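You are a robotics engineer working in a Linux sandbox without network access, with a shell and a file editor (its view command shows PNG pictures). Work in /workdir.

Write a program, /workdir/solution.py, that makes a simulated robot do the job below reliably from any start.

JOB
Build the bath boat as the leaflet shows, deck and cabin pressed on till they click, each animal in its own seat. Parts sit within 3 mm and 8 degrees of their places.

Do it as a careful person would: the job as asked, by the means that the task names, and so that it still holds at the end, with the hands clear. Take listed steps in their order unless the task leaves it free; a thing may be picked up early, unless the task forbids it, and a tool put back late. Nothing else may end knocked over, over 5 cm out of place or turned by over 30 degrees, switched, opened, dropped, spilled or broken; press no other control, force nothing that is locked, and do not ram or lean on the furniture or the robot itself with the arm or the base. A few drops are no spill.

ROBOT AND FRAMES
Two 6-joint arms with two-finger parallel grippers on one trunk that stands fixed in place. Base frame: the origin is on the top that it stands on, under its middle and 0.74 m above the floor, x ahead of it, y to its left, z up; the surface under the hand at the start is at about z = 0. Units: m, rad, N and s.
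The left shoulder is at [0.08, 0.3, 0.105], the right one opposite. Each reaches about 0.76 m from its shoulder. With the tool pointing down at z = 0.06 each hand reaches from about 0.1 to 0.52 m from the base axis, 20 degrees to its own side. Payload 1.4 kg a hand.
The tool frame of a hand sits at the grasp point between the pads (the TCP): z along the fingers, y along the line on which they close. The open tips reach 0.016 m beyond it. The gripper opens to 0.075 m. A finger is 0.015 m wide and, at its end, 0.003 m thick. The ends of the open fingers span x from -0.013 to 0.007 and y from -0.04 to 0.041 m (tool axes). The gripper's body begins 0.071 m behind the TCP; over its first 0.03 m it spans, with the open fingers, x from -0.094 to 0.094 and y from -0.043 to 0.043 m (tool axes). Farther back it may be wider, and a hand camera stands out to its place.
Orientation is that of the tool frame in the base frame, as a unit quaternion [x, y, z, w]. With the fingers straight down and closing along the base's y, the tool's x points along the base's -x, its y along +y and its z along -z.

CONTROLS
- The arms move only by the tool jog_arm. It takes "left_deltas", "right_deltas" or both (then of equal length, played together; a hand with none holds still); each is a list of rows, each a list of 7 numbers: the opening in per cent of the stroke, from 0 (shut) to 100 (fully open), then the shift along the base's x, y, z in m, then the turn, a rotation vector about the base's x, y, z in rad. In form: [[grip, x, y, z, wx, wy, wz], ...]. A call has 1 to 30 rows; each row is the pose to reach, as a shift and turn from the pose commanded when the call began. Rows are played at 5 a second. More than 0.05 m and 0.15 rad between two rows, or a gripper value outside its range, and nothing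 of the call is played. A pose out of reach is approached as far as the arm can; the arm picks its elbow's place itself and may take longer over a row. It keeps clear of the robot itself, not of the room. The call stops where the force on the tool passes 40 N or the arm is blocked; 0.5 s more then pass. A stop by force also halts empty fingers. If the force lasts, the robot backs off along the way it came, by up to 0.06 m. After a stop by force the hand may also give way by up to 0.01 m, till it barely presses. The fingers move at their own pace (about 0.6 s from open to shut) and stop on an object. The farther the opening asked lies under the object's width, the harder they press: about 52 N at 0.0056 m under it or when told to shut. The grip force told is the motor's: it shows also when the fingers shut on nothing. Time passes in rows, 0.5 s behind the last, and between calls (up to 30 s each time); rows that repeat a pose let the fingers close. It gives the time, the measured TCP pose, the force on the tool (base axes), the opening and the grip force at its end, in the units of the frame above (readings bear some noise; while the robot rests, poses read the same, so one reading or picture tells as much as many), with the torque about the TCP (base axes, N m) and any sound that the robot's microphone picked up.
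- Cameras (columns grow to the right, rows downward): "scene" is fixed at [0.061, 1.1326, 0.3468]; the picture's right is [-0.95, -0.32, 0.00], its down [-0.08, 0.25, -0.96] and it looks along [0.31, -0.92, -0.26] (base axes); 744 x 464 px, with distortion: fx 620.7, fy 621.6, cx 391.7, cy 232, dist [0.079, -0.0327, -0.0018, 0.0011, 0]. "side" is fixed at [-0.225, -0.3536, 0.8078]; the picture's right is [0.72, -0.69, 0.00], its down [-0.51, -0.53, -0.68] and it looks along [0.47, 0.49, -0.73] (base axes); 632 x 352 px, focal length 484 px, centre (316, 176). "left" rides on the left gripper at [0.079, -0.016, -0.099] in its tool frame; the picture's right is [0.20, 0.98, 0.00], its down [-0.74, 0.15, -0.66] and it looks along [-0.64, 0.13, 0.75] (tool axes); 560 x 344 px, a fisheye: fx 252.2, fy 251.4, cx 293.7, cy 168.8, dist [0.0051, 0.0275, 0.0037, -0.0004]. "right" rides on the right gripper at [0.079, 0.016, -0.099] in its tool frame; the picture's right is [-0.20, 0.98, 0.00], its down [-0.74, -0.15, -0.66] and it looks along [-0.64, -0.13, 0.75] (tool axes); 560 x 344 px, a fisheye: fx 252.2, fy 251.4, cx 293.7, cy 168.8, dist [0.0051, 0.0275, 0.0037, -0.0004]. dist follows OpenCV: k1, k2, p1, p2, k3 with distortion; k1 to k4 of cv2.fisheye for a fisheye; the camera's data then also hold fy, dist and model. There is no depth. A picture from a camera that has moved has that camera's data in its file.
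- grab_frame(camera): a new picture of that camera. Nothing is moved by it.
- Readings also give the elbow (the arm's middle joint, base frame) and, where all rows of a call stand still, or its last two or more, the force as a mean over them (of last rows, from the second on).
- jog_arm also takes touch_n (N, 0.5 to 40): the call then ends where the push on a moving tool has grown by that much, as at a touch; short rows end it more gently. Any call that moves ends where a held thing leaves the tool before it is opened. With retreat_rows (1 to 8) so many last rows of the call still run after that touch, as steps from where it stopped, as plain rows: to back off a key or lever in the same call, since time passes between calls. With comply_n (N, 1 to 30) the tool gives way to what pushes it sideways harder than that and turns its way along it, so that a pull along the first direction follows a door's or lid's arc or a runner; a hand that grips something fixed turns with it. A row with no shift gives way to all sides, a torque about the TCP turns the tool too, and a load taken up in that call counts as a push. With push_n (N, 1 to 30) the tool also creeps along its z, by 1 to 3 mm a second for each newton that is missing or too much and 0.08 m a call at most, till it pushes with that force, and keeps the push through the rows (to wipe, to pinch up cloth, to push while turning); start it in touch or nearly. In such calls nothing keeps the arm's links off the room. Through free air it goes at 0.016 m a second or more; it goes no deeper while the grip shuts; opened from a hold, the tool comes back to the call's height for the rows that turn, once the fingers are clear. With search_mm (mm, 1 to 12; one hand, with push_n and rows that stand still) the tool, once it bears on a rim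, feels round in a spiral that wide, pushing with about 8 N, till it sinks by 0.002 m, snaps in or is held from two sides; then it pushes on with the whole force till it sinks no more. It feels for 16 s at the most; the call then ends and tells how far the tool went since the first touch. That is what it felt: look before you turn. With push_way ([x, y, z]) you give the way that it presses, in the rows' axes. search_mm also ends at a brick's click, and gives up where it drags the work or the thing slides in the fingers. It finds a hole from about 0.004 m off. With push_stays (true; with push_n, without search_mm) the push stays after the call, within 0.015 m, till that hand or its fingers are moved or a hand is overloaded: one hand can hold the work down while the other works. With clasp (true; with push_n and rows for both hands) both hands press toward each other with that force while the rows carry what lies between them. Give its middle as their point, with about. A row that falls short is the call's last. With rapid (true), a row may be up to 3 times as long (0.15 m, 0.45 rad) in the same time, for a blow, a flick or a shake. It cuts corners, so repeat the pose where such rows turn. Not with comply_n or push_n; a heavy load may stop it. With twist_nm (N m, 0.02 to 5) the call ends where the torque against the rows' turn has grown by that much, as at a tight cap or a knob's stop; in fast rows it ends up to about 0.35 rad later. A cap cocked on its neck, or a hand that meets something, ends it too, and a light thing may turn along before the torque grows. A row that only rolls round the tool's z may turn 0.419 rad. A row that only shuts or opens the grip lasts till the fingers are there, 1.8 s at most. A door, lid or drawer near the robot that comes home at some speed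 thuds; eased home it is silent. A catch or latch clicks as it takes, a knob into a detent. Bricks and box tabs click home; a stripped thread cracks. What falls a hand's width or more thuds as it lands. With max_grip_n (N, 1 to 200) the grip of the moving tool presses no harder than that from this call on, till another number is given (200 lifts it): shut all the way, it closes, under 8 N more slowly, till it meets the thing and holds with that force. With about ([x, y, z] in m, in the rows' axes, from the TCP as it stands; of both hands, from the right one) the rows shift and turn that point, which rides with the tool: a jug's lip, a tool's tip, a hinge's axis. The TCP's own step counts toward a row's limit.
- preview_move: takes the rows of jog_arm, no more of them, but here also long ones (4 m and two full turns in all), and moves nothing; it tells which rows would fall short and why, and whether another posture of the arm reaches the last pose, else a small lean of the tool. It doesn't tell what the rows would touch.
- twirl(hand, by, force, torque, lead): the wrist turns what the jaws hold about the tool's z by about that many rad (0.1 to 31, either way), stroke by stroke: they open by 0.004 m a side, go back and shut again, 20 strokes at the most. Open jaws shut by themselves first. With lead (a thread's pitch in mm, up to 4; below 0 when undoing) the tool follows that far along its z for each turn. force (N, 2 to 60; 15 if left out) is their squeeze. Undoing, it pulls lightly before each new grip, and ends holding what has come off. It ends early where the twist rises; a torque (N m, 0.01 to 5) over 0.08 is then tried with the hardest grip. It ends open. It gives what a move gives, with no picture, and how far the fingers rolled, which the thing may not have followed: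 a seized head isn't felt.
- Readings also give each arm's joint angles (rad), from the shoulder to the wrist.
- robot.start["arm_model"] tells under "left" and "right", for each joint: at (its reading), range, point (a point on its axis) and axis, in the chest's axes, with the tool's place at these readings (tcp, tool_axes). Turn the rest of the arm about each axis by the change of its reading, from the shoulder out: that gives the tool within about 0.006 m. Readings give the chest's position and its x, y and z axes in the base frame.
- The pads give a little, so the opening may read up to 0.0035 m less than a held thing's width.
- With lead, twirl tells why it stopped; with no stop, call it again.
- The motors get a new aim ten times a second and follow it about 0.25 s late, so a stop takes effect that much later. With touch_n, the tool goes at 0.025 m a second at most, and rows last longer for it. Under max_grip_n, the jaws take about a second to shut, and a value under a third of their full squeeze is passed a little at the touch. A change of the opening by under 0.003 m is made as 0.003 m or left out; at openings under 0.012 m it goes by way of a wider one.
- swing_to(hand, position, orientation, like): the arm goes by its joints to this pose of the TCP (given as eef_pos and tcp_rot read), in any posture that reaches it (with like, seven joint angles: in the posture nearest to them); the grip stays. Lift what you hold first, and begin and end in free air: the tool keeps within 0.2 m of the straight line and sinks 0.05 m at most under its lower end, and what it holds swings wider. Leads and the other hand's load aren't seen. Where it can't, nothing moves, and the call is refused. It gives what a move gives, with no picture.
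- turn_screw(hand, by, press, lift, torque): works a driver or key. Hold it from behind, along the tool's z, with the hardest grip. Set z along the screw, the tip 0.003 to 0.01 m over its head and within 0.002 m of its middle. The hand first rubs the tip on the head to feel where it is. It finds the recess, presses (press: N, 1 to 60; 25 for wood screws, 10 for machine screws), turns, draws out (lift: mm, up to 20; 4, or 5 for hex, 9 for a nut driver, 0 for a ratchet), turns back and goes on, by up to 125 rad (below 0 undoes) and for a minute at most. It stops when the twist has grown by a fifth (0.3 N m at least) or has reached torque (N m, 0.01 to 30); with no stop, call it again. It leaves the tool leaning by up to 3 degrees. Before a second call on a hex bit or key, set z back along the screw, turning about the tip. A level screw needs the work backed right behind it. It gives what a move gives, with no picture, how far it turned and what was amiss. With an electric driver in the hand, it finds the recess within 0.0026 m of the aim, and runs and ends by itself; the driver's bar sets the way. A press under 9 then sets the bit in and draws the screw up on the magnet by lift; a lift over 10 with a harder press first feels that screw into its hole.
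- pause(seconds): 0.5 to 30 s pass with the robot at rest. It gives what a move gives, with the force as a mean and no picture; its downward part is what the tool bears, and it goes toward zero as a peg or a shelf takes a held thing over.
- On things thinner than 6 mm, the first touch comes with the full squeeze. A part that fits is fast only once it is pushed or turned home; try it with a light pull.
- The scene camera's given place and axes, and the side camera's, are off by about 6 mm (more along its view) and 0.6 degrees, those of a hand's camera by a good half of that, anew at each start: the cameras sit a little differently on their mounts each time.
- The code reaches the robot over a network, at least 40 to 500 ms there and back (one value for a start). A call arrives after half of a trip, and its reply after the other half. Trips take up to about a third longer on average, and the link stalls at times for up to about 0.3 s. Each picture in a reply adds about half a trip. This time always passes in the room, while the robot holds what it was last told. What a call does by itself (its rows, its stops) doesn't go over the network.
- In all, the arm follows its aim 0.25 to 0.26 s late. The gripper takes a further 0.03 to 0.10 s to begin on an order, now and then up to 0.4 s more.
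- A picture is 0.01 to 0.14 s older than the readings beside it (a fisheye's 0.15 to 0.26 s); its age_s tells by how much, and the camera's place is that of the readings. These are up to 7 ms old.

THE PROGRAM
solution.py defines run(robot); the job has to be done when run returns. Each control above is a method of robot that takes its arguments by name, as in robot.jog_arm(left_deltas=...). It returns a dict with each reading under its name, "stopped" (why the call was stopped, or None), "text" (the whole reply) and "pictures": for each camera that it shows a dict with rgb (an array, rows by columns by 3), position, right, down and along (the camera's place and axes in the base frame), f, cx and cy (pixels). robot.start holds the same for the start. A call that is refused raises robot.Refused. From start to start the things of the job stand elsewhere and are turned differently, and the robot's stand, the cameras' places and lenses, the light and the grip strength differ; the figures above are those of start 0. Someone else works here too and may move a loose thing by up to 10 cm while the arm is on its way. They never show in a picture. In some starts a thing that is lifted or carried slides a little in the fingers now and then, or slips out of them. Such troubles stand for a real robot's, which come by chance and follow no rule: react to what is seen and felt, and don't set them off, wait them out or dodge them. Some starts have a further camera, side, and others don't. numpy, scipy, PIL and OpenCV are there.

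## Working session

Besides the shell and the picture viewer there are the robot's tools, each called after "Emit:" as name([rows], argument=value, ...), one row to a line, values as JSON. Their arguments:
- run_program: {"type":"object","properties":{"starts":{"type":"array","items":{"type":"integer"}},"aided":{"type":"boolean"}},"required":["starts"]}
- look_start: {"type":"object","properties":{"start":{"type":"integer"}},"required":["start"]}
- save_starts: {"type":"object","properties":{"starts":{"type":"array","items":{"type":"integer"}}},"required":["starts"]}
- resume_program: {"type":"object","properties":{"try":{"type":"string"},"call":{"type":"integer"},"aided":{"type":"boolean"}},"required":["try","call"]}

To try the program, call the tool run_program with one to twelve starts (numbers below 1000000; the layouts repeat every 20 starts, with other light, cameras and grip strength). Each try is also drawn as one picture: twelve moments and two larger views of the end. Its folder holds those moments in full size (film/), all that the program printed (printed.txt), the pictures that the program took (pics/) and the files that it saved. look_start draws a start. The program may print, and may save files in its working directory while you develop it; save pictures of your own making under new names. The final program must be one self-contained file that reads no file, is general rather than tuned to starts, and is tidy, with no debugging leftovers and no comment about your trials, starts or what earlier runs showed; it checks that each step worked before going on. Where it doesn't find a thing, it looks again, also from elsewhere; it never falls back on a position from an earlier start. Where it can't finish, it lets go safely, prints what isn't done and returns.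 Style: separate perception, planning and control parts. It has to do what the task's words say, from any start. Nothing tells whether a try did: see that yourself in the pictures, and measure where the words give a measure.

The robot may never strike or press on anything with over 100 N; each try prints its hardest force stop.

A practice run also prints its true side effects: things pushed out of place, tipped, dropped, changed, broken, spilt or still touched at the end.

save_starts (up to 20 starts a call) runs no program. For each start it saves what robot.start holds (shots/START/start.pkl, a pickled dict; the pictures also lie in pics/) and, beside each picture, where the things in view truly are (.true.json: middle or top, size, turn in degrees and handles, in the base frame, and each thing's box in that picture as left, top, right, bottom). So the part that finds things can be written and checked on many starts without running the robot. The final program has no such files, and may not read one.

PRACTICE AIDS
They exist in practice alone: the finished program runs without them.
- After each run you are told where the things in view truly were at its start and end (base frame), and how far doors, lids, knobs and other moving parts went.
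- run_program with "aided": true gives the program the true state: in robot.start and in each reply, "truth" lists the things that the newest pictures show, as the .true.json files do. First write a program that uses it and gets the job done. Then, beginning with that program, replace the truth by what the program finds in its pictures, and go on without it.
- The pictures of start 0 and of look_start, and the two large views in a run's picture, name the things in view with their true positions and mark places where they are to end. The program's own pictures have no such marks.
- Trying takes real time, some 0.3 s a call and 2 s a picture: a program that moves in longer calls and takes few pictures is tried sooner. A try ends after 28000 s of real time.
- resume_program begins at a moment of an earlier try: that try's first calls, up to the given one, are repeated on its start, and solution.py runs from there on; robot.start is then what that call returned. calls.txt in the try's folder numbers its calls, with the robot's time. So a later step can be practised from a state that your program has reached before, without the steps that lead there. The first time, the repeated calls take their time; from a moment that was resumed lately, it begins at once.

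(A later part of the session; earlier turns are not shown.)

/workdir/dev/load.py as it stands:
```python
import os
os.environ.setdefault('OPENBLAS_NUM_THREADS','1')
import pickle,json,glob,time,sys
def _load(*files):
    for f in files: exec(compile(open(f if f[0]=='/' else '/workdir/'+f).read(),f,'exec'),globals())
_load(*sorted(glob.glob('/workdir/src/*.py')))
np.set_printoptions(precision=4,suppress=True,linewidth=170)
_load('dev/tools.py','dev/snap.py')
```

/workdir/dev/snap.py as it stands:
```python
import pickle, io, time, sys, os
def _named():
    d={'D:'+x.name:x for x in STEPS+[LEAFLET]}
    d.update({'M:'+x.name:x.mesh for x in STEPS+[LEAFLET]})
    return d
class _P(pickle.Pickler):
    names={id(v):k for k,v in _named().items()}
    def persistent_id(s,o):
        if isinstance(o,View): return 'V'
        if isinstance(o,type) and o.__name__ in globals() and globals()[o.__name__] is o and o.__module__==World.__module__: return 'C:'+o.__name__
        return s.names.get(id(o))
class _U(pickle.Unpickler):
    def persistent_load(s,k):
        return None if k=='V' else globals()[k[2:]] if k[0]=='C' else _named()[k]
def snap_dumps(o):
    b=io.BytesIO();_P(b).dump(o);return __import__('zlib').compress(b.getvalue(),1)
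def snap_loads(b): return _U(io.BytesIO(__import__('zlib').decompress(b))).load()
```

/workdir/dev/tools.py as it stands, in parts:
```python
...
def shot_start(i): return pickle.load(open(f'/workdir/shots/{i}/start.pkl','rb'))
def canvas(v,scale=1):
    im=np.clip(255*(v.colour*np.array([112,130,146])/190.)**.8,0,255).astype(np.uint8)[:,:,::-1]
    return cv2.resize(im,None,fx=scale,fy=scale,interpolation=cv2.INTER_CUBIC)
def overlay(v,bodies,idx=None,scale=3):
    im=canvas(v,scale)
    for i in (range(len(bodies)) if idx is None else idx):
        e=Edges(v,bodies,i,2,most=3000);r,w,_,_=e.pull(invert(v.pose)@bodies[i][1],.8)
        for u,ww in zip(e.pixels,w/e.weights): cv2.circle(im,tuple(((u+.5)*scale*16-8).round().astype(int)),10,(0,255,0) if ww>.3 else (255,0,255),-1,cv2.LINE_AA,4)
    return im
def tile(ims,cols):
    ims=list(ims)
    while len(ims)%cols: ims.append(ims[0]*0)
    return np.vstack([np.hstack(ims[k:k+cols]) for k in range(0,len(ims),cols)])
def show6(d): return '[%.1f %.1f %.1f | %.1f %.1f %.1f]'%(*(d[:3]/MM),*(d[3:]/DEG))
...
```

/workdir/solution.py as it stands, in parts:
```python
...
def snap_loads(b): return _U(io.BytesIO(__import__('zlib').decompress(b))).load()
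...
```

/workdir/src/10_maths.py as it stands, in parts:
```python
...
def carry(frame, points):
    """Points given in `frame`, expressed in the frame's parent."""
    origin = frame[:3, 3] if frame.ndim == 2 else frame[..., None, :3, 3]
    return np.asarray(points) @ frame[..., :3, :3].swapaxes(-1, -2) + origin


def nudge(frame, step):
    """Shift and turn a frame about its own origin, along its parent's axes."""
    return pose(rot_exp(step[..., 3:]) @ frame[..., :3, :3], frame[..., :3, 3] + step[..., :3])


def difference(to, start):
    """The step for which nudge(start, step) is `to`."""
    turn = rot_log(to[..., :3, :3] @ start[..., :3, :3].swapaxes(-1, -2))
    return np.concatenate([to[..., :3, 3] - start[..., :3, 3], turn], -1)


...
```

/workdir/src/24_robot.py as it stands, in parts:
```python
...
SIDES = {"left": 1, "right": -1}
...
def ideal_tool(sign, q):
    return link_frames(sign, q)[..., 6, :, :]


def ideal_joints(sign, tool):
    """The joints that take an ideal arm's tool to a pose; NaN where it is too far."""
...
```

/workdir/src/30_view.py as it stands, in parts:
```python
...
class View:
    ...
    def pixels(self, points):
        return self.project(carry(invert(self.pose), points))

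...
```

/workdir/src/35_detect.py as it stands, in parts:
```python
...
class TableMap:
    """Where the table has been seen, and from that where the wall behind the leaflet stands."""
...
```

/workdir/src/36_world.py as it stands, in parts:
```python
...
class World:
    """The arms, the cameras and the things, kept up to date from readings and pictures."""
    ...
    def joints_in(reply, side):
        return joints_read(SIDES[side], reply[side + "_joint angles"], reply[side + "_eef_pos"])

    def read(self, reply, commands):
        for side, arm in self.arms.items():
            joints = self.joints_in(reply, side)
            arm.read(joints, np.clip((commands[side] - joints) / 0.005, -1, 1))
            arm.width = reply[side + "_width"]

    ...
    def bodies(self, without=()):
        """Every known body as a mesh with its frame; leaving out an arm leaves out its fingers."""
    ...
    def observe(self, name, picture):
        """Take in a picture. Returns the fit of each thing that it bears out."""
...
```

```bash
cd /workdir/runs/010_start18; head -40 printed.txt | cut -c1-200; grep -v '^    #' printed.txt | cut -c1-170 | head -190
```

```text
    #0 s t0 4.9s fits:lea3
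    #0 s t0 1.6s fits:lea4
    #0 r t0 1.8s fits:lea2,cab5,mas7 NEW mast,cabin
    #0 l t0 1.5s fits:mas7,lea6,dec5,lio5 NEW deck,lion
    #2 r t18 1.4s fits:cab6,hoo5,gir4,whe5,fox4 NEW giraffe,fox,wheel,hood
    #4 r t25 2.7s fits:dec4,whe3,gir4,hoo6,lio4,hul4,bal8,fun6,fun5 NEW fore funnel,hull,ballast,aft funnel
    #7 l t35 0.7s fits:roo5,lif5 NEW lifebuoy,roof
ballast l w17 tilt0 r0.41 c0.4
    #14 l t57 1.0s fits:cab5,bal4,mas6,fun6,fox5
    #16 l t61 0.1s fits:cab5,bal4,mas6,fun6,fox5
  pick error [1.8 1.1 -0.8 | 0.2 0.0 0.1]
    #18 l t64 0.1s fits:cab5,bal4,mas7,fun6,fox5
  pick error [2.1 0.6 0.4 | -0.1 -0.1 -0.1]
    #20 l t67 0.1s fits:cab5,bal4,mas6,fun6,fox5
  pick error [0.6 0.1 0.0 | -0.1 -0.1 -0.3]
  width 0.0172 0.017 56.7
    #22 l t69 0.3s fits:cab5,bal4,mas7,fun6,fox5
  in hand [-0.9 1.3 -0.2 | 0.1 -0.0 -3.0]
    #24 l t71 0.2s fits:cab5,bal4,mas6,fun6,fox6,whe5
  in hand [-0.9 1.4 -0.2 | 0.3 -1.1 -2.9]
    #26 l t75 0.9s fits:hul4,whe5,bal4,lio5,fun6,fun7,fox5,lea5
    #28 l t79 0.3s fits:hul4,whe5,bal4,lio5,fun6,fox5,fun7,lea5
  hover [-1.9 -1.5 6.8 | -0.3 0.3 -0.0] [0.2 0.3 0.3 | 0.3 0.4 0.4] [-0.2, 1.0, 3.8]
    #30 l t82 0.3s fits:hul4,whe5,bal4,lio5,fun7,fun6,fox5,lea5
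  hover [2.5 0.7 5.9 | -0.1 -0.4 0.0] [0.2 0.2 0.3 | 0.3 0.3 0.4] [-0.1, 0.0, 0.5]
    #32 l t85 0.3s fits:hul4,whe5,bal4,lio5,fun6,fun7,fox5,lea5
  hover [0.5 -1.8 6.5 | -0.6 0.2 -0.0] [0.2 0.2 0.2 | 0.2 0.3 0.4] [1.2, -1.5, 3.6]
    #34 l t88 0.3s fits:hul4,whe5,bal4,lio5,fun7,fox5,fun7,lea6
  hover [-0.7 -2.6 6.4 | -0.5 0.3 -0.2] [0.2 0.2 0.2 | 0.2 0.3 0.3] [1.4, 0.4, 4.2]
    #36 l t91 0.3s fits:hul4,whe5,bal4,lio5,fun7,fox5,fun7,lea6
  hover [0.5 -0.6 6.3 | -0.0 0.1 -0.2] [0.2 0.2 0.2 | 0.2 0.3 0.3] [1.0, 0.4, 1.6]
    #38 l t94 0.3s fits:hul4,whe5,bal4,lio5,fun6,fun7,fox5,lea6
  down 3.0 [0.6 -0.3 6.0 | 0.1 -0.2 -0.3] [1.48, -2.57, 6.16] None []
    #40 l t97 0.3s fits:hul4,whe5,bal4,lio5,fun6,fun7,fox5,lea5
  down 0.0 [1.4 1.7 4.1 | 0.5 -0.5 0.3] [0.82, -2.02, 5.25] None []
    #42 l t99 0.3s fits:hul4,whe5,bal4,lio5,fun7,fun7,fox5,lea6
  down -3.0 [1.6 1.8 3.7 | 0.9 0.0 0.3] [1.07, -2.48, 6.95] None []
    #45 l t104 0.3s fits:hul4,bal5,whe5,lio5,fun6,fun6,fox5,lea4
  seated [0.1 0.9 2.1 | 2.1 2.0 -0.1]
wheel l w42 tilt0 r0.17 c0.1
ballast l w17 tilt0 r0.41 c0.4
  pick error [1.8 1.1 -0.8 | 0.2 0.0 0.1]
  pick error [2.1 0.6 0.4 | -0.1 -0.1 -0.1]
  pick error [0.6 0.1 0.0 | -0.1 -0.1 -0.3]
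  width 0.0172 0.017 56.7
  in hand [-0.9 1.3 -0.2 | 0.1 -0.0 -3.0]
  in hand [-0.9 1.4 -0.2 | 0.3 -1.1 -2.9]
  hover [-1.9 -1.5 6.8 | -0.3 0.3 -0.0] [0.2 0.3 0.3 | 0.3 0.4 0.4] [-0.2, 1.0, 3.8]
  hover [2.5 0.7 5.9 | -0.1 -0.4 0.0] [0.2 0.2 0.3 | 0.3 0.3 0.4] [-0.1, 0.0, 0.5]
  hover [0.5 -1.8 6.5 | -0.6 0.2 -0.0] [0.2 0.2 0.2 | 0.2 0.3 0.4] [1.2, -1.5, 3.6]
  hover [-0.7 -2.6 6.4 | -0.5 0.3 -0.2] [0.2 0.2 0.2 | 0.2 0.3 0.3] [1.4, 0.4, 4.2]
  hover [0.5 -0.6 6.3 | -0.0 0.1 -0.2] [0.2 0.2 0.2 | 0.2 0.3 0.3] [1.0, 0.4, 1.6]
  down 3.0 [0.6 -0.3 6.0 | 0.1 -0.2 -0.3] [1.48, -2.57, 6.16] None []
  down 0.0 [1.4 1.7 4.1 | 0.5 -0.5 0.3] [0.82, -2.02, 5.25] None []
  down -3.0 [1.6 1.8 3.7 | 0.9 0.0 0.3] [1.07, -2.48, 6.95] None []
  seated [0.1 0.9 2.1 | 2.1 2.0 -0.1]
wheel l w42 tilt0 r0.17 c0.1
  pick error [-0.8 2.1 0.5 | 0.4 0.6 0.1]
  pick error [-0.5 -0.1 0.0 | -0.1 0.2 0.2]
  width 0.0409 0.042 56.7
  in hand [0.1 0.2 -0.4 | -0.2 0.1 -0.2]
  in hand [0.0 0.2 -0.4 | -0.4 0.0 -0.2]
  hover [-1.1 -0.5 15.5 | -0.0 -0.2 -0.1] [0.2 0.3 0.3 | 0.6 0.2 0.2] [-0.3, 0.2, 1.5]
  hover [0.1 -0.4 16.1 | 0.0 -0.1 0.3] [0.2 0.3 0.2 | 0.6 0.2 0.1] [0.2, 0.5, 1.4]
  down 6.5 [-1.6 -1.6 10.7 | 0.1 0.7 -0.2] [0.19, 0.22, 5.14] None []
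  down 0.0 [-6.2 -2.0 4.7 | -0.3 1.1 -0.2] [0.13, 0.26, 5.68] None []
  down -3.0 [-7.1 -2.9 1.6 | -0.5 1.7 -0.5] [0.0, 2.37, 5.02] None []
  seated [-2.4 -0.7 1.9 | -0.6 3.7 -0.1]
deck l w39 tilt0 r0.30 c0.1
  pick error [1.3 -3.1 -0.8 | -0.4 0.1 -0.1]
  pick error [0.8 -1.7 -0.6 | -0.0 0.0 -0.1]
  pick error [1.9 0.4 -0.5 | 0.1 -0.3 -0.0]
  width 0.0393 0.0394 56.6
  in hand [-1.8 0.1 0.7 | -0.3 0.4 -0.6]
  in hand [-1.7 0.1 0.7 | -0.3 0.4 -0.5]
  hover [2.1 0.3 5.0 | 0.1 -0.1 -0.1] [0.3 0.3 0.2 | 0.1 0.2 0.2] [1.7, 1.9, 2.4]
  hover [1.4 -1.2 5.3 | -0.2 -0.0 -0.1] [0.4 0.3 0.2 | 0.1 0.2 0.2] [0.6, 1.3, 2.7]
  hover [1.3 -2.1 5.2 | -0.4 -0.1 -0.2] [0.4 0.3 0.2 | 0.1 0.1 0.2] [1.3, -0.3, 2.8]
  hover [1.2 -0.9 6.5 | -0.3 -0.2 -0.2] [0.4 0.3 0.2 | 0.1 0.1 0.2] [1.7, -0.9, 0.8]
  hover [0.4 -0.6 5.4 | -0.1 -0.0 -0.3] [0.4 0.3 0.2 | 0.1 0.1 0.2] [-0.2, -0.3, 0.5]
  down 2.5 [-1.8 -0.4 2.9 | -0.1 0.1 -0.7] [0.56, -0.81, 0.59] None []
  down 0.0 [-1.5 -0.2 2.3 | 0.0 0.1 -0.4] [-0.34, 0.9, 0.65] None []
  down -3.0 [-1.3 -0.2 1.9 | 0.1 0.0 -0.3] [1.02, -0.32, 5.65] None []
  down -8.0 [-1.4 -0.2 1.7 | 0.2 0.0 -0.3] [0.79, -0.59, 9.09] None []
  down -14.0 [-1.5 -0.2 1.5 | 0.4 -0.0 -0.3] [2.57, -1.33, 13.34] None []
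  seated [-2.0 -0.6 2.3 | 0.3 -0.0 -0.4]
hood r w52 tilt0 r0.17 c2.4 via(0.26,-0.07)
  pick error [-0.4 -0.2 0.8 | -0.2 -0.2 0.3]
  width 0.0512 0.0518 57.0
  in hand [0.1 -0.3 -0.8 | 0.1 -0.2 -0.2]
  in hand [0.1 -0.2 -0.7 | 0.1 -0.2 -0.2]
  put [0.6 -1.0 0.2 | -0.0 -0.3 0.0]
hood l w52 tilt0 r0.42 c0.2
  pick error [-1.8 0.4 -6.4 | 0.6 0.7 0.1]
  pick error [-1.6 0.5 -2.0 | 0.1 0.3 0.1]
  pick error [-0.6 -0.2 0.8 | -0.1 0.2 0.2]
  width 0.0512 0.0518 56.7
  in hand [-0.2 -0.2 -1.0 | -0.1 -0.1 -0.1]
  in hand [-0.2 -0.2 -1.0 | -0.2 -0.2 -0.1]
  hover [1.8 0.2 14.3 | -0.1 -0.0 -0.2] [0.2 0.2 0.2 | 0.2 0.1 0.1] [0.4, 0.6, 2.0]
  hover [0.3 0.5 15.1 | -0.2 0.2 -0.1] [0.2 0.2 0.2 | 0.2 0.1 0.1] [0.6, 1.8, 1.7]
  hover [0.6 -1.1 14.0 | -0.3 0.3 -0.1] [0.2 0.2 0.2 | 0.2 0.1 0.1] [-0.5, 1.1, 0.9]
  hover [1.1 -0.2 15.3 | -0.1 -0.2 -0.2] [0.2 0.2 0.2 | 0.2 0.1 0.1] [0.8, -0.5, 1.6]
  hover [0.7 -0.9 15.2 | -0.1 -0.1 -0.1] [0.2 0.2 0.2 | 0.2 0.1 0.1] [1.2, 0.3, -0.3]
  down 7.0 [-1.0 0.5 8.4 | 0.4 -0.2 0.0] [-0.31, -0.69, 1.58] None []
  down 0.0 [-0.7 0.7 2.4 | 0.7 -0.2 0.2] [0.09, 0.7, 1.21] None []
  down -3.0 [-0.3 0.8 1.2 | 0.5 0.0 0.1] [0.7, 0.73, 3.68] None []
  seated [-0.6 0.4 1.1 | -0.5 -0.0 0.1]
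cabin r w48 tilt30 r0.35 c1.5
  pick error [-0.3 -0.7 -1.2 | -0.1 0.1 0.0]
  width 0.047 0.047799999999999995 56.8
  in hand [-0.5 0.1 1.1 | 0.0 -0.1 -0.0]
  in hand [-0.4 0.1 1.0 | 0.1 -0.1 -0.1]
  hover [0.9 0.9 9.0 | 0.3 -0.2 -0.0] [0.2 0.2 0.2 | 0.1 0.2 0.2] [3.6, 7.1, 1.8]
  hover [0.7 -0.5 8.6 | 0.1 -0.4 -0.1] [0.2 0.2 0.1 | 0.1 0.1 0.1] [5.1, 6.4, 2.3]
  hover [0.4 -1.2 9.6 | -0.2 -0.7 -0.1] [0.2 0.2 0.1 | 0.1 0.1 0.1] [5.0, 5.9, 2.4]
  hover [0.3 -1.6 10.0 | -0.0 -0.2 -0.1] [0.2 0.2 0.1 | 0.1 0.1 0.1] [4.8, 7.5, 2.2]
  hover [-0.1 -1.6 13.3 | 0.0 -0.0 -0.0] [0.2 0.2 0.1 | 0.1 0.1 0.1] [3.8, 4.9, 2.2]
  down 5.0 [-0.4 -0.1 9.0 | 0.2 0.1 0.0] [3.31, 6.29, 2.31] None []
  down 0.0 [-0.1 0.2 5.5 | 0.2 0.2 -0.0] [3.03, 5.84, 1.39] None []
  down -3.0 [-0.1 0.2 2.1 | 0.1 0.4 -0.1] [-2.74, -4.71, 1.22] None []
  down -8.0 [-0.2 0.2 2.0 | 0.3 0.6 -0.1] [2.21, 2.67, 9.04] None []
  down -14.0 [-0.2 0.2 1.9 | 0.5 0.9 -0.0] [2.36, 1.6, 10.34] None []
  seated [0.6 0.1 2.2 | -0.1 -0.3 0.0]
roof l w54 tilt1 r0.42 c0.2
  pick error [-0.8 1.7 1.5 | 0.4 -0.4 0.2]
  pick error [-0.8 1.6 1.4 | 0.4 -0.4 0.2]
  pick error [-0.1 -0.2 1.3 | 0.2 -0.1 0.1]
  width 0.0529 0.0536 57.1
  in hand [0.3 0.1 -1.6 | 0.6 -0.2 -0.1]
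  in hand [0.3 0.1 -1.5 | 0.5 -0.3 0.0]
  hover [-1.5 1.1 9.2 | -0.8 0.8 -0.2] [0.2 0.2 0.2 | 0.2 0.3 0.2] [0.0, -0.2, 1.3]
  hover [-0.8 1.2 8.7 | -0.4 0.4 -0.0] [0.1 0.2 0.2 | 0.2 0.3 0.2] [-0.1, 0.0, 1.0]
  hover [-0.7 0.4 8.7 | -0.1 0.2 -0.1] [0.1 0.2 0.2 | 0.2 0.2 0.2] [-0.3, 0.9, 0.6]
  hover [0.4 1.0 7.8 | 0.1 0.1 -0.1] [0.1 0.2 0.2 | 0.2 0.2 0.1] [0.1, -0.7, 1.2]
  hover [-0.4 -0.8 9.4 | -0.0 0.1 -0.2] [0.1 0.1 0.2 | 0.1 0.2 0.1] [0.4, 0.6, 0.4]
  down 3.3 [-0.0 0.4 2.4 | 0.1 0.2 0.2] [0.81, -0.04, 1.29] None []
  down 0.0 [0.1 0.5 0.7 | 0.1 -0.0 0.0] [-0.06, 0.23, 2.59] None []
  down -3.0 [0.2 0.3 0.5 | 0.2 -0.0 -0.2] [-0.12, -1.74, 5.93] None []
  seated [0.4 0.2 0.5 | 0.5 0.5 -0.2]
aft funnel l w18 tilt10 r0.42 c0.1
  pick error [-0.2 -0.2 -1.8 | 0.1 0.2 -0.1]
  pick error [0.4 -0.5 0.3 | 0.0 0.1 0.0]
  width 0.0162 0.0185 57.1
  in hand [-0.7 -0.1 -0.4 | 0.0 -0.2 0.7]
  in hand [-0.7 0.0 -0.4 | -0.0 -0.0 0.7]
  hover [0.5 -1.2 15.4 | 0.0 -0.3 -0.5] [0.3 0.2 0.3 | 0.3 0.3 1.9] [2.7, -1.6, 1.5]
  hover [-0.2 0.1 14.7 | 0.2 -0.2 -0.1] [0.2 0.2 0.3 | 0.3 0.3 1.8] [3.4, -0.1, 1.1]
  down 6.2 [0.2 -0.3 5.5 | 0.1 0.2 0.2] [2.63, -2.16, 1.45] None []
  down 0.0 [-0.2 0.4 1.3 | -0.0 0.4 -0.1] [3.02, -1.03, 2.82] None []
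  down -3.0 [-0.4 0.2 1.0 | -0.1 0.3 -0.1] [-0.21, 0.91, 7.03] None []
  seated [-0.3 0.1 1.2 | -0.1 -0.1 -0.7]
fore funnel l w18 tilt0 r0.29 c0.0
  pick error [1.4 -0.2 3.6 | -0.4 -0.2 -0.0]
  pick error [0.8 0.7 1.1 | 0.2 0.0 -0.1]
  pick error [0.5 -0.3 1.3 | -0.0 -0.0 -0.1]
  width 0.0166 0.0185 56.9
  in hand [0.5 0.4 -1.5 | 0.0 -0.0 0.2]
  in hand [0.6 0.4 -1.4 | 0.0 0.2 0.5]
  hover [1.5 -0.7 15.3 | -0.2 -0.1 0.3] [0.2 0.2 0.3 | 0.3 0.2 2.0] [3.3, -0.7, 1.5]
  hover [0.0 -0.0 14.9 | -0.2 -0.0 -0.3] [0.2 0.1 0.3 | 0.2 0.2 1.9] [3.8, 0.4, 1.2]
  down 6.2 [0.6 0.1 6.2 | 0.1 -0.0 0.1] [-0.31, -0.13, 1.68] None []
  down 0.0 [0.5 -0.1 1.6 | 0.2 0.0 -0.1] [2.93, -0.82, 1.62] None []
  down -3.0 [0.2 0.1 1.3 | -0.1 0.0 0.1] [3.13, 0.05, 3.66] None []
  seated [0.1 0.3 1.6 | 0.4 -0.1 0.1]
mast r w18 tilt10 r0.43 c2.7 via(0.11,0.11)
  pick error [0.2 -2.4 -3.7 | -0.2 0.4 -59.7]
  pick error [-4.3 -6.3 -0.2 | -0.1 -0.7 19.5]
  pick error [-2.3 2.6 2.1 | 0.3 0.3 0.6]
  width 0.0218 0.0176 57.2
SETBACK the fingers missed the mast
mast l w7 tilt20 r0.48 c0.7
SETBACK a pose is out of reach
mast r w18 tilt10 r0.42 c2.7 via(0.08,0.11)
  pick error [0.3 -0.7 -2.8 | -0.2 0.2 -36.2]
  pick error [4.6 -2.8 -1.5 | 0.1 -0.4 -72.2]
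SETBACK a pose is out of reach
mast l w7 tilt20 r0.48 c0.7
SETBACK a pose is out of reach
lifebuoy l w32 tilt0 r0.29 c0.2
  pick error [-2.2 -1.0 -1.7 | -0.2 0.3 0.0]
  pick error [-0.3 0.1 1.4 | 0.0 0.1 0.2]
  width 0.03 0.0316 56.8
  in hand [0.6 -0.4 -1.5 | 0.0 -0.1 0.2]
  in hand [0.4 -0.3 -1.6 | 0.2 -0.3 0.1]
  hover [0.8 1.0 15.7 | -0.2 0.1 0.3] [0.3 0.2 0.3 | 0.4 0.4 0.2] [0.1, -0.4, 1.4]
  hover [-0.6 -0.2 15.5 | -0.5 0.4 -0.1] [0.3 0.2 0.3 | 0.3 0.3 0.2] [1.6, -1.0, 1.9]
  hover [-0.2 -0.6 13.2 | -0.4 0.4 -0.1] [0.3 0.2 0.3 | 0.3 0.3 0.2] [2.7, -2.4, 1.4]
  hover [0.2 -0.9 16.3 | -0.2 0.2 -0.1] [0.2 0.1 0.3 | 0.3 0.3 0.2] [1.5, -2.2, 0.2]
  hover [0.6 0.1 18.3 | 0.1 -0.1 0.2] [0.2 0.1 0.2 | 0.3 0.3 0.2] [1.6, -1.5, 1.1]
  down 8.0 [0.0 1.0 10.1 | 0.2 -0.2 0.0] [0.32, -1.13, 1.27] None []
  down 0.0 [0.5 0.6 3.6 | 0.3 -0.4 -0.0] [1.04, -0.37, 1.2] None []
  down -3.0 [-0.3 -0.1 0.3 | 0.2 -0.3 0.0] [2.17, -1.82, 4.02] None []
  seated [-0.2 0.5 0.6 | -0.1 0.2 -4.3]
lion l w24 tilt30 r0.42 c2.7
  pick error [-1.4 -0.1 -8.0 | 0.1 1.0 0.3]
  pick error [0.1 -0.5 -3.3 | 0.1 0.4 -0.0]
  pick error [0.5 -0.9 0.7 | 0.1 -0.1 0.1]
  width 0.021 0.024100000000000003 56.7
  in hand [0.0 -0.6 -1.0 | 0.1 -0.1 -0.7]
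  in hand [0.0 -0.3 -1.0 | -0.3 -0.2 -0.5]
  hover [0.1 -2.0 7.8 | -0.2 0.1 0.2] [0.3 0.1 0.2 | 0.1 0.4 0.3] [0.1, 0.3, 1.0]
  hover [0.3 0.0 6.4 | 0.0 0.1 -0.0] [0.2 0.1 0.2 | 0.1 0.4 0.3] [0.6, 0.0, 1.3]
  down 3.4 [-1.0 0.0 3.5 | -0.1 0.3 0.1] [-0.72, -1.07, 1.71] None []
  down 0.0 [0.1 0.3 1.0 | 0.1 -0.0 -0.0] [2.59, -1.99, 1.91] None []
  down -3.0 [0.1 0.3 1.0 | 0.3 -0.3 -0.1] [-1.56, 0.73, 4.27] None []
  seated [0.2 0.0 1.1 | -0.3 -0.3 0.2]
giraffe l w24 tilt10 r0.45 c0.9
  pick error [-1.6 0.7 -3.9 | 0.7 0.4 -0.5]
  pick error [-0.7 -0.1 -1.3 | 0.1 0.1 -0.1]
  width 0.0227 0.023600000000000003 56.9
  in hand [0.9 -1.5 0.9 | -0.0 0.3 2.0]
  in hand [0.7 -1.3 0.8 | 0.5 2.1 1.1]
  hover [0.5 0.2 7.4 | -0.3 -0.2 -0.2] [0.2 0.2 0.2 | 0.2 0.3 0.5] [0.5, -0.3, 1.1]
  hover [0.7 -1.0 7.6 | -0.3 0.0 -0.0] [0.2 0.1 0.2 | 0.1 0.2 0.4] [-1.1, -0.6, 1.5]
  hover [0.4 -0.6 6.9 | -0.1 0.1 0.1] [0.2 0.1 0.2 | 0.1 0.2 0.4] [0.8, -0.3, 1.5]
  hover [-0.1 -0.8 7.2 | -0.2 0.1 -0.1] [0.2 0.1 0.2 | 0.1 0.2 0.4] [0.3, 0.3, 1.4]
  hover [1.5 -0.8 8.4 | -0.1 0.0 0.2] [0.2 0.1 0.2 | 0.1 0.2 0.4] [1.0, 0.0, 1.4]
  down 3.4 [-0.2 0.7 2.9 | 0.1 0.0 -0.0] [0.18, -0.64, 1.31] None []
  down 0.0 [0.3 0.5 0.9 | 0.1 -0.1 0.1] [0.71, 0.15, 2.55] None []
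  down -3.0 [0.3 0.6 0.9 | 0.2 -0.1 -0.2] [1.26, -0.73, 6.07] None []
  seated [0.4 0.2 0.3 | -0.8 -0.1 2.2]
fox l w24 tilt0 r0.34 c0.4
  pick error [-0.1 0.8 -1.2 | 0.3 0.1 -0.3]
  width 0.0223 0.023600000000000003 57.4
  in hand [0.6 -0.5 0.5 | -0.2 -0.3 2.6]
  in hand [0.7 -0.5 0.4 | -0.2 0.1 2.9]
  hover [0.3 -0.4 7.8 | -0.3 -0.1 -0.5] [0.2 0.2 0.3 | 0.3 0.2 0.7] [0.4, 0.7, 1.5]
  hover [-0.3 0.1 7.5 | -0.0 0.1 -0.1] [0.2 0.2 0.3 | 0.2 0.2 0.6] [1.4, 0.2, 0.1]
  down 3.4 [-0.6 -0.1 2.8 | 0.1 0.1 0.0] [0.9, 0.8, 1.33] None []
```

View /workdir/runs/010_start18/film.png

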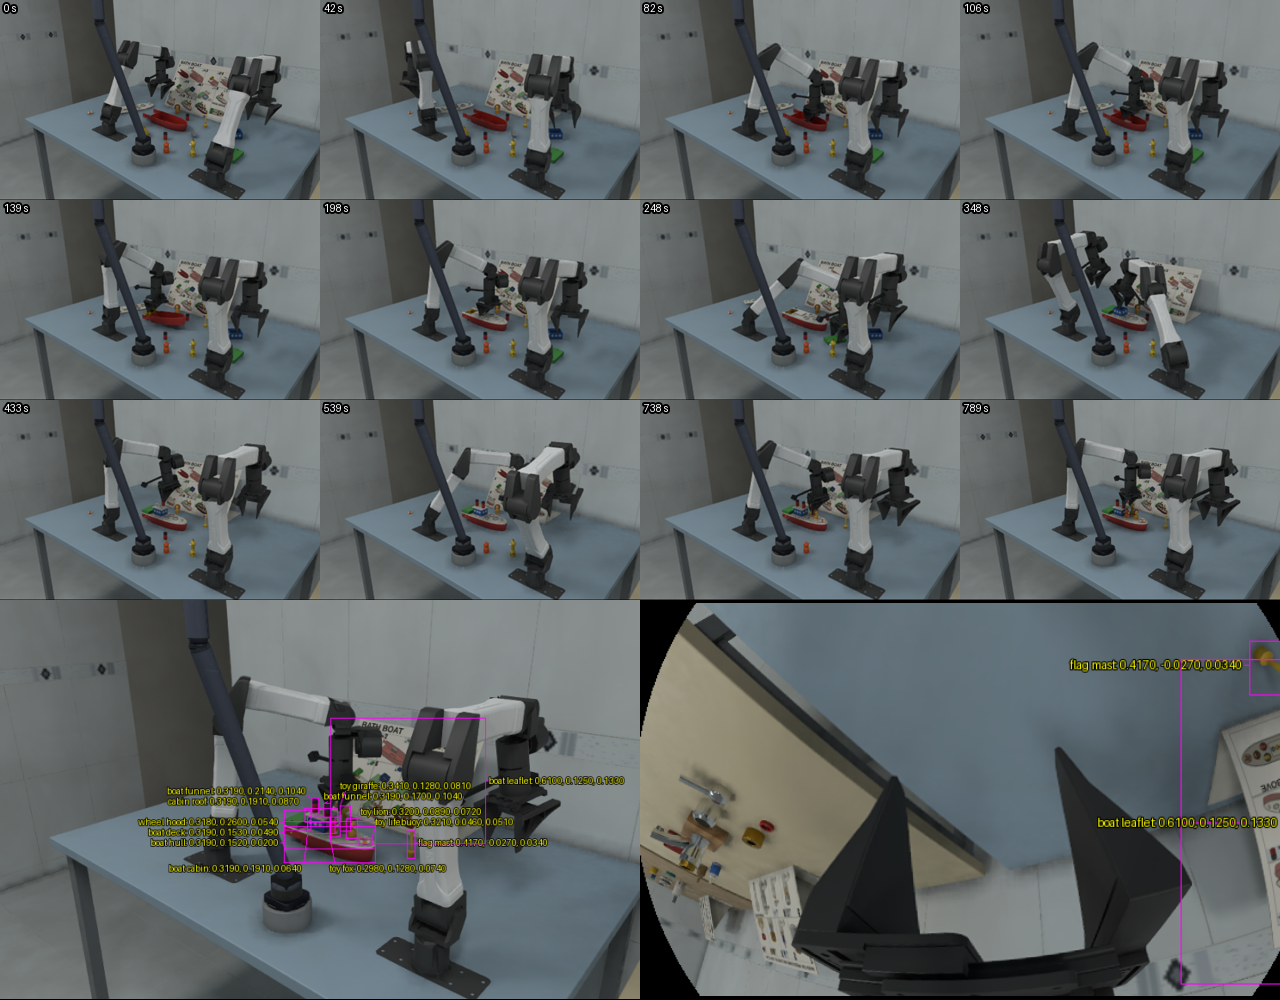

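```bash
cd /workdir/dev; cat >> tools.py <<'EOF'
def run_dir(r): return sorted(glob.glob('/workdir/runs/%s*'%r))[0]
def snap(r,n):
    from PIL import Image
    f=sorted(glob.glob(run_dir(r)+'/snap/%03d_*.pkl'%n))[0];w,name,pic,truth=snap_loads(open(f,'rb').read())
    w.table.points=TableMap().points;pic['rgb']=np.array(Image.open(run_dir(r)+'/pics/%03d_%s.png'%(n,name)).convert('RGB'));return w,name,pic,truth
def snaps(r): return sorted({int(os.path.basename(f).split('_')[0]) for f in glob.glob(run_dir(r)+'/snap/*.pkl')})
def crop_at(im,uv,size):
    x,y=np.clip((np.array(uv)-size/2).astype(int),0,[im.shape[1]-size,im.shape[0]-size]);return im[y:y+size,x:x+size].copy()
EOF
cat > see.py <<'EOF'
# see.py RUN PART|- n1 n2 ... : belief after each picture; opts raw, sN (scale), cN (columns), zN (crop size)
from load import *
r,part=sys.argv[1:3];ns=[int(a) for a in sys.argv[3:] if a.isdigit()];o={a[0]:float(a[1:]) for a in sys.argv[3:] if a[0] in 'scz'}
S=o.get('s',1.5 if part=='-' else 3);ims=[]
for n in ns:
    w,name,pic,truth=snap(r,n);k=w.observe(name,pic);b=w.bodies();v=k.view
    im=canvas(v,S) if 'raw' in sys.argv else overlay(v,b,range(len(w.things)),S)
    if part!='-':
        p=w.parts[[x for x in w.parts if x.startswith(part)][0]];im=crop_at(im,v.pixels(carry(p.frame,p.mesh.middle))*S,int(o.get('z',480)))
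        f=k.fits.get(p);print(n,show6(difference(p.local,np.eye(4))),f and 'sup %.2f fill %.2f shown %.2f size %.0f sur %.1f'%(f.support,f.fill,f.shown,f.size,f.surprise))
    cv2.putText(im,str(n),(5,22),0,.7,(255,255,255),2);ims.append(im)
cv2.imwrite('v/a.png',tile(ims,int(o.get('c',min(len(ims),2 if part=='-' else 3)))))
EOF
cat > t23.py <<'EOF'
from load import *
L=pickle.load(open(run_dir(sys.argv[1])+'/log.pkl','rb'));s=shot_start(int(run_dir(sys.argv[1]).split('start')[-1])%20)
q={k:World.joints_in(s,k) for k in SIDES}
for n,name,kw,r in L:
    for k,sg in SIDES.items():
        if k+'_deltas' in kw:
            rows=ideal_joints(sg,nudge(ideal_tool(sg,q[k]),np.array(kw[k+'_deltas'])[:,1:]));q[k]=rows[-1]
            if int(sys.argv[2])<=n<=int(sys.argv[3]): print(n,k[0],len(rows),'stroke',((rows[-1]-rows[min(1,len(rows)-1)])*1000).round(),'cmd-read',((q[k]-World.joints_in(r,k))*1000).round(1))
EOF
python3 t23.py 010 14 135; python3 see.py 010 ball 36 38 40 42 45 20
```

```text
15 l 9 stroke [ 12.  13.  50. -63. -12.  12.] cmd-read [  4.8  19.6  11.5  -8.7 -12.1   5. ]
17 l 8 stroke [ 12.  12.  33. -42. -12.  12.] cmd-read [  4.1  19.3  10.9  -8.7 -10.3   7.5]
19 l 8 stroke [ 12.  12.  33. -42. -12.  12.] cmd-read [  4.2  19.1  13.3 -10.7  -9.9   4.1]
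21 l 1 stroke [0. 0. 0. 0. 0. 0.] cmd-read [  4.5  18.1  13.7 -10.9  -8.1   5. ]
23 l 4 stroke [ -0.  -4. -17.  21.   0.  -0.] cmd-read [ -3.4 -27.  -12.5   2.3   9.1  -8.1]
25 l 12 stroke [-351. -246.  541.  -86.   36.  345.] cmd-read [ -0.6 -17.9  -1.6  -6.4  -5.5  11.1]
27 l 8 stroke [ 12.  12.  26. -38. -12.  12.] cmd-read [  4.2  18.7   7.6 -10.8 -12.7   5.3]
29 l 8 stroke [ 12.  12.  26. -38. -12.  12.] cmd-read [ 5.4 10.7 12.6 -5.4 -5.1  5.5]
31 l 8 stroke [ 12.  12.  26. -38. -12.  12.] cmd-read [  3.3   5.2  15.9 -12.6  -3.5   3.4]
33 l 8 stroke [ 12.  12.  26. -38. -12.  12.] cmd-read [  2.3   2.7  13.4 -15.3  -5.6   2.1]
35 l 8 stroke [ 12.  12.  26. -38. -12.  12.] cmd-read [  2.8   1.3  12.1 -11.2  -6.8   3.6]
37 l 6 stroke [-2.  2.  4. -7. -1.  1.] cmd-read [ -5.4   8.5  19.9 -21.4  -5.2   4.3]
39 l 6 stroke [-0.  6.  5. -9.  1.  2.] cmd-read [ -5.5  14.8  16.3 -14.5  11.2   2.6]
41 l 6 stroke [ 1.  6.  8. -8.  1. -2.] cmd-read [  4.1  15.1  25.2 -24.5   6.2 -16.6]
43 l 1 stroke [0. 0. 0. 0. 0. 0.] cmd-read [  4.3  15.5  25.8 -26.3   6.1 -16.5]
44 l 5 stroke [ -0. -13. -33.  46.   0.  -0.] cmd-read [ -2.1 -17.9 -15.    6.2  11.   -5.1]
46 l 1 stroke [0. 0. 0. 0. 0. 0.] cmd-read [ -2.1 -18.3 -13.5   4.   10.1  -5.1]
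47 l 15 stroke [ 210. -310.  339.  -22.  -54. 1291.] cmd-read [  3.   -6.2   8.8 -11.  -10.4  14.1]
49 l 10 stroke [  12.   27.   85. -113.  -12.   12.] cmd-read [ -1.5   6.2  11.9  -6.  -12.2   3.4]
51 l 8 stroke [ 12.  14.  38. -52. -12.  12.] cmd-read [  3.5   6.4  12.3  -9.1 -14.4   4.4]
53 l 1 stroke [0. 0. 0. 0. 0. 0.] cmd-read [  2.1   6.5  10.6  -8.1 -12.9   2.6]
55 l 4 stroke [ -1.  -7. -19.  26.   0.  -1.] cmd-read [  0.3 -12.7 -16.7   7.8  11.3  -5.2]
57 l 15 stroke [ -508.   281.  -158.   -71.    55. -1483.] cmd-read [-0.3 11.3  4.7 -7.3 14.2 -6. ]
59 l 8 stroke [ 12.  12.  32. -40. -12.  12.] cmd-read [  5.9  10.   11.5 -10.1  -7.9  10.2]
61 l 8 stroke [ 12.  12.  32. -40. -12.  12.] cmd-read [  5.7  12.5  13.5 -12.5  -9.2   2.8]
63 l 6 stroke [  1.   6.  14. -19.   1.  -2.] cmd-read [  3.1  21.5  16.7 -25.6  -0.7 -14.5]
65 l 6 stroke [ -3.   9.  12. -21.  -7.  -1.] cmd-read [ -3.7  20.1  21.  -37.2 -28.7  -3.7]
67 l 6 stroke [  3.   6.   8. -19.  -9.   5.] cmd-read [  7.1  16.7  21.9 -41.6 -37.   12.5]
69 l 1 stroke [0. 0. 0. 0. 0. 0.] cmd-read [  8.2  16.1  23.6 -44.3 -42.6  13.6]
70 l 6 stroke [  2. -17. -63.  80.  -0.   2.] cmd-read [  8.  -17.1 -15.4  10.8  -4.3   6.8]
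72 l 1 stroke [0. 0. 0. 0. 0. 0.] cmd-read [  3.9 -16.6 -14.6  11.   -5.3   5.9]
73 l 15 stroke [-639.  262. -115. -163.  -34.  358.] cmd-read [ -0.2  10.5 -11.3 -11.2  -1.3  13.5]
75 l 9 stroke [-12.  24.  51. -76.  12. -12.] cmd-read [ -1.2  14.5  12.5 -11.8   8.   -4.7]
77 l 8 stroke [-12.  15.  30. -45.  12. -12.] cmd-read [  1.7  13.6  16.4 -15.3   9.6  -2.3]
79 l 8 stroke [-12.  15.  30. -45.  12. -12.] cmd-read [ -2.1  15.4  15.1 -21.4   7.7  -4. ]
81 l 1 stroke [0. 0. 0. 0. 0. 0.] cmd-read [ -1.8  15.5  15.1 -23.5   7.6  -3.9]
83 l 4 stroke [  0.  -7. -16.  23.  -0.   0.] cmd-read [  4.8 -26.3 -14.7  11.1  -8.9   2.5]
85 l 14 stroke [ 910.  -35.   28.   55.  -30. -141.] cmd-read [  0.1   3.6  16.1 -11.6   4.4  -5. ]
87 l 8 stroke [ 12.  12.  31. -39. -12.  12.] cmd-read [ 2.4 11.7 12.3 -8.7 -9.7 -0.1]
89 l 8 stroke [ 12.  12.  31. -39. -12.  12.] cmd-read [ 2.   9.  12.5 -9.3 -7.5 -1. ]
91 l 8 stroke [ 12.  12.  31. -39. -12.  12.] cmd-read [ 1.6  6.9  9.8 -8.6 -3.6 -1.2]
93 l 8 stroke [ 12.  12.  31. -39. -12.  12.] cmd-read [  2.2   5.4  13.3 -11.3  -1.2   1.2]
95 l 8 stroke [ 12.  12.  31. -39. -12.  12.] cmd-read [ 1.9  4.6  8.6 -5.4 -2.9  3. ]
97 l 6 stroke [-1.  2.  4. -6.  0.  1.] cmd-read [ -2.2   7.5   9.2 -11.3   6.7   5.6]
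99 l 6 stroke [ 2.  3.  2. -7. -0.  8.] cmd-read [  5.6  10.2  13.5 -16.4  -2.7  11. ]
101 l 6 stroke [  1.   4.   6. -10.  -1.   4.] cmd-read [  4.9  13.   20.8 -24.1  -5.1   8.8]
103 l 6 stroke [  1.   7.  12. -19.  -1.   4.] cmd-read [  4.3  19.1  33.4 -41.5  -6.1   8. ]
105 l 6 stroke [  1.  12.  18. -29.  -1.   4.] cmd-read [  4.5  29.   44.7 -60.3  -8.3   7.9]
107 l 1 stroke [0. 0. 0. 0. 0. 0.] cmd-read [  7.5  32.   45.2 -64.9 -10.2   9.9]
108 l 5 stroke [ -0.  -9. -44.  53.   0.  -0.] cmd-read [ -2.1 -17.4 -16.6   8.7   8.7  -3.6]
110 l 18 stroke [-562. -599.  257.   75.   39. 1112.] cmd-read [-6.9 -9.3 14.1  8.4  7.5  8.8]
111 r 1 stroke [0. 0. 0. 0. 0. 0.] cmd-read [ 0.3 -1.1 -3.3 -2.2 -7.   4.7]
112 r 5 stroke [  99.   94.  186. -234.  -47.  243.] cmd-read [  4.1  13.   -3.7  -0.2 -12.4  14.4]
114 r 10 stroke [  12.   38.   72. -110.  -12.   12.] cmd-read [  9.8  12.1  12.7  -8.9 -10.3  10.7]
116 r 1 stroke [0. 0. 0. 0. 0. 0.] cmd-read [ 9.4 11.7 11.9 -7.3 -9.9 10.6]
118 r 4 stroke [ -0. -10. -17.  27.   0.  -0.] cmd-read [ -5.6 -12.2 -14.6   4.2  10.6 -10. ]
120 r 9 stroke [ 530.  371. -200. -130.  -49.  933.] cmd-read [  4.9  17.4 -12.7 -12.8 -10.6  24. ]
122 r 9 stroke [ 12.  18.  31. -49.  12.  12.] cmd-read [ 5.  19.1  9.9 -9.3  9.7 10.6]
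124 r 1 stroke [0. 0. 0. 0. 0. 0.] cmd-read [ 4.9 19.   9.2 -5.9  9.8  8.7]
125 r 6 stroke [ -0. -26. -48.  74.  -0.  -0.] cmd-read [ -6.2 -22.8  -8.2   3.9 -13.   -9. ]
127 r 10 stroke [-587. -341.  -59.  384.   21. -962.] cmd-read [-15.  -12.  -16.1   7.3   9.9 -23.1]
128 l 1 stroke [0. 0. 0. 0. 0. 0.] cmd-read [-3.9 -5.1  4.6  7.1  7.5  1.8]
129 l 17 stroke [ 899. 1152. -911.    1.  -44.  267.] cmd-read [  0.8  30.4 -40.3   2.7  -9.7   5.9]
131 l 10 stroke [ 12.  12.  82. -90. -12.  12.] cmd-read [ 5.7 20.5 10.3 -9.5 -7.   6.1]
133 l 8 stroke [ 12.  12.  37. -43. -12.  12.] cmd-read [  5.8  16.5  18.3 -14.9 -10.1   7.4]
135 l 8 stroke [ 12.  12.  37. -43. -12.  12.] cmd-read [  5.4  17.4  13.4 -10.1 -13.    9.2]Traceback (most recent call last):
  File "/workdir/dev/see.py", line 6, in <module>
    w,name,pic,truth=snap(r,n);k=w.observe(name,pic);b=w.bodies();v=k.view
                     ~~~~^^^^^
  File "dev/tools.py", line 63, in snap
    fp = builtins.open(filename, "rb")
FileNotFoundError: [Errno 2] No such file or directory: '/workdir/runs/010_start18/pics/036_left.png'
```

View /workdir/dev/v/a.png

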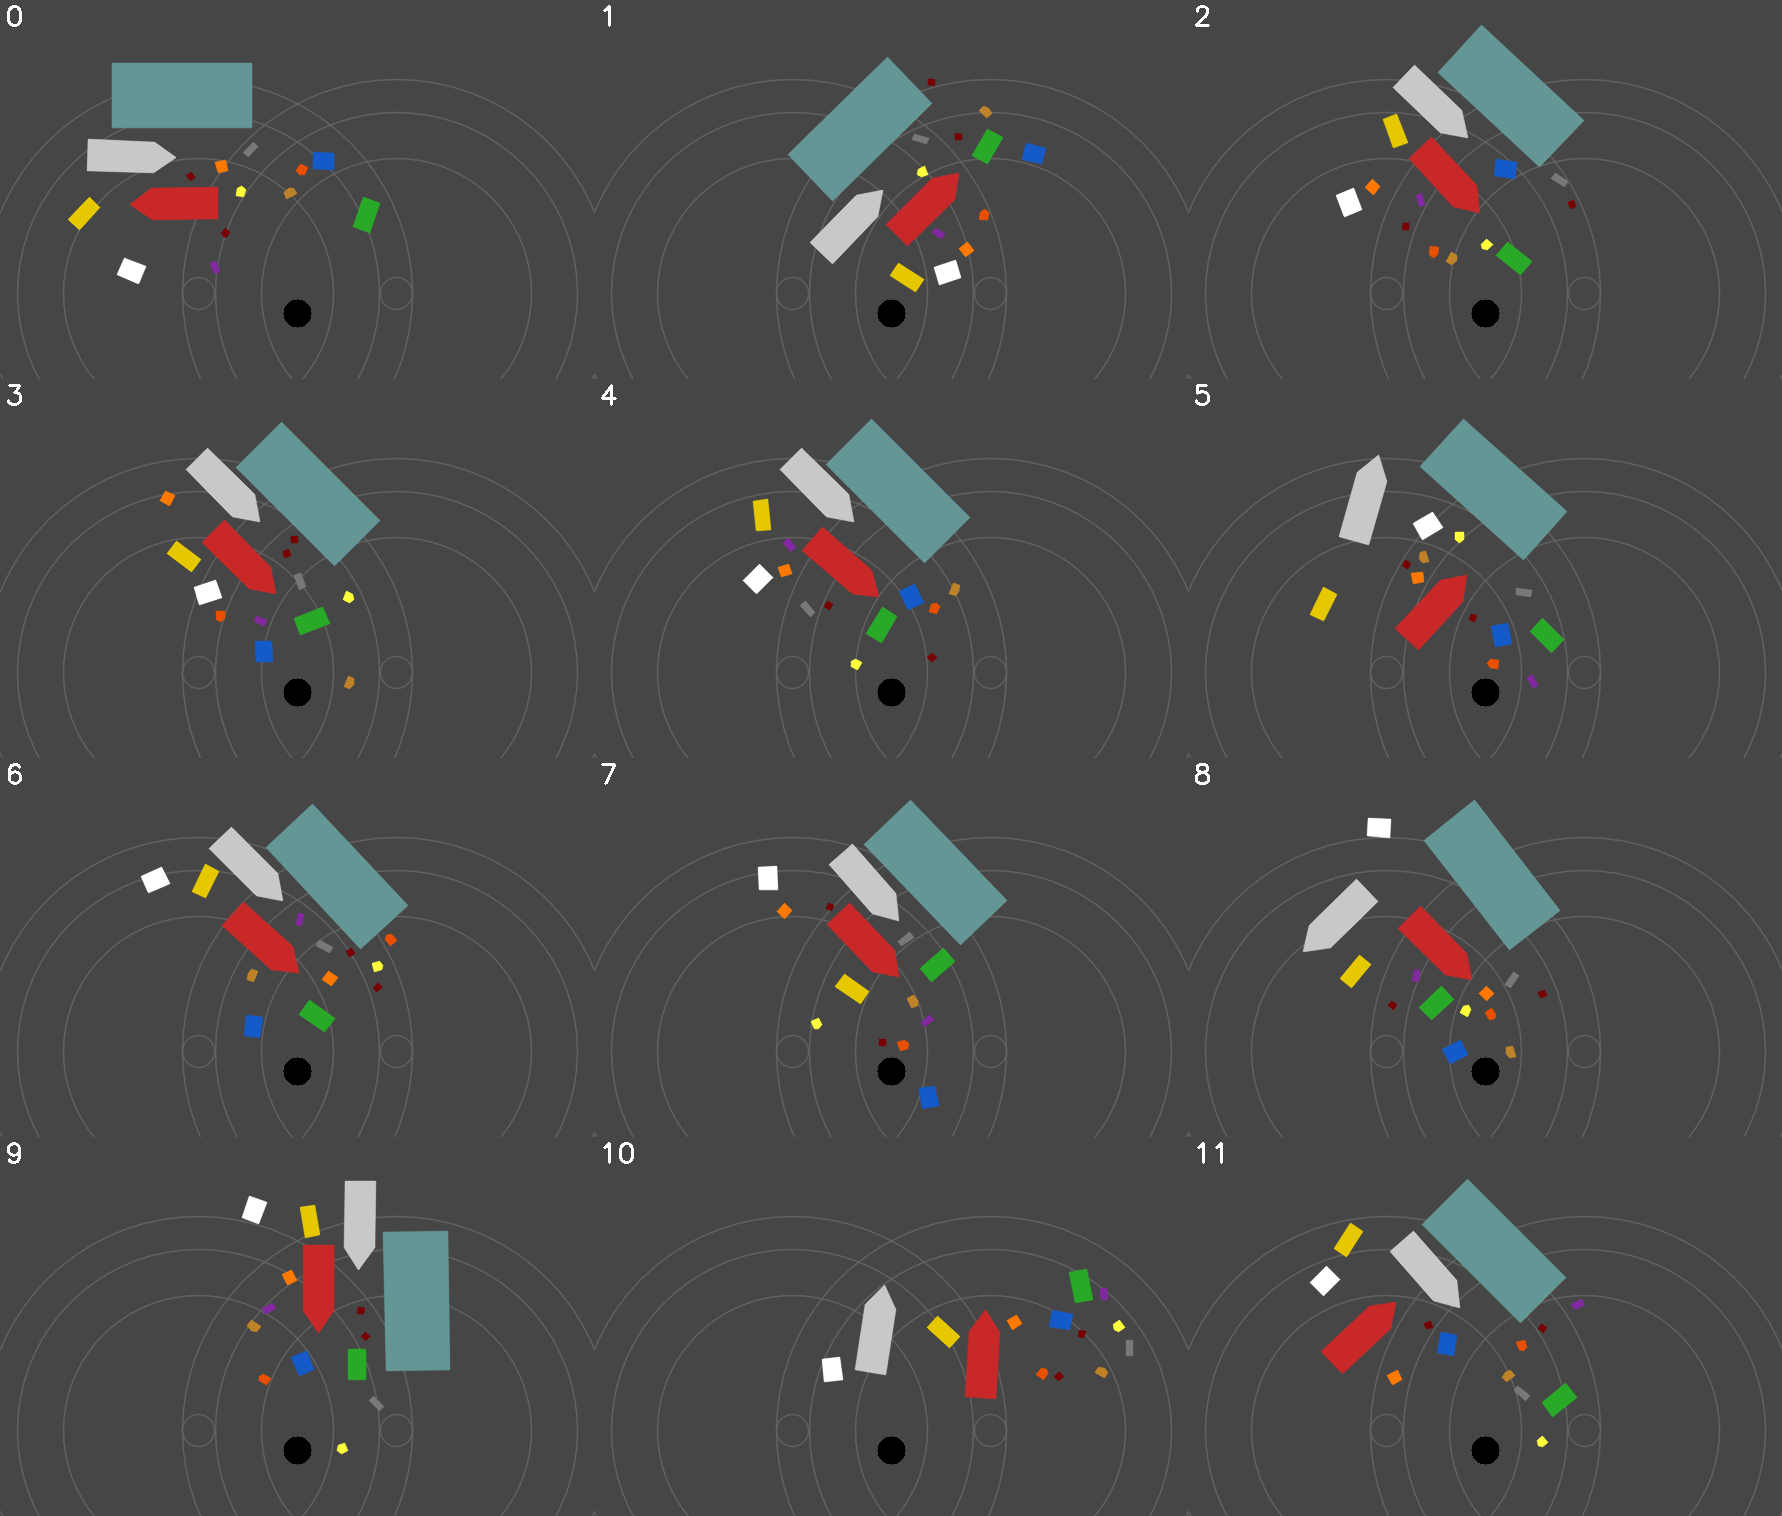

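```bash
cd /workdir/runs/010_start18; ls pics | head -20 | tr '\n' ' '; ls pics | wc -l; ls pics | tail -4; sed -n 1,16p calls.txt; ls snap | head -12 | tr '\n' ' '; ls snap | wc -l; du -sh . snap pics; df -h /workdir | tail -1
```

```text
000_left.json 000_left.png 000_right.json 000_right.png 000_scene.json 000_scene.png 000_side.json 000_side.png 003_right.json 003_right.png 006_right.json 006_right.png 010_left.json 010_left.png 020_left.json 020_left.png 022_left.json 022_left.png 025_left.json 025_left.png 394
488_left.json
488_left.png
491_left.json
491_left.png
1 18.4 s jog_arm
2 18.7 s grab_frame
3 25.3 s jog_arm
4 25.6 s grab_frame
5 33.5 s jog_arm
6 35.3 s jog_arm
7 35.6 s grab_frame
8 42.2 s jog_arm
9 44.0 s jog_arm
10 45.2 s jog_arm
11 50.9 s jog_arm
12 55.6 s jog_arm
13 56.8 s jog_arm
14 57.1 s grab_frame
15 60.9 s jog_arm
16 61.2 s grab_frame
000_left.pkl 000_right.pkl 000_scene.pkl 000_side.pkl 002_right.pkl 004_right.pkl 007_left.pkl 014_left.pkl 016_left.pkl 018_left.pkl 020_left.pkl 022_left.pkl 197
129M	.
/dev/vda        252G  2.2G   79G   3% /
```

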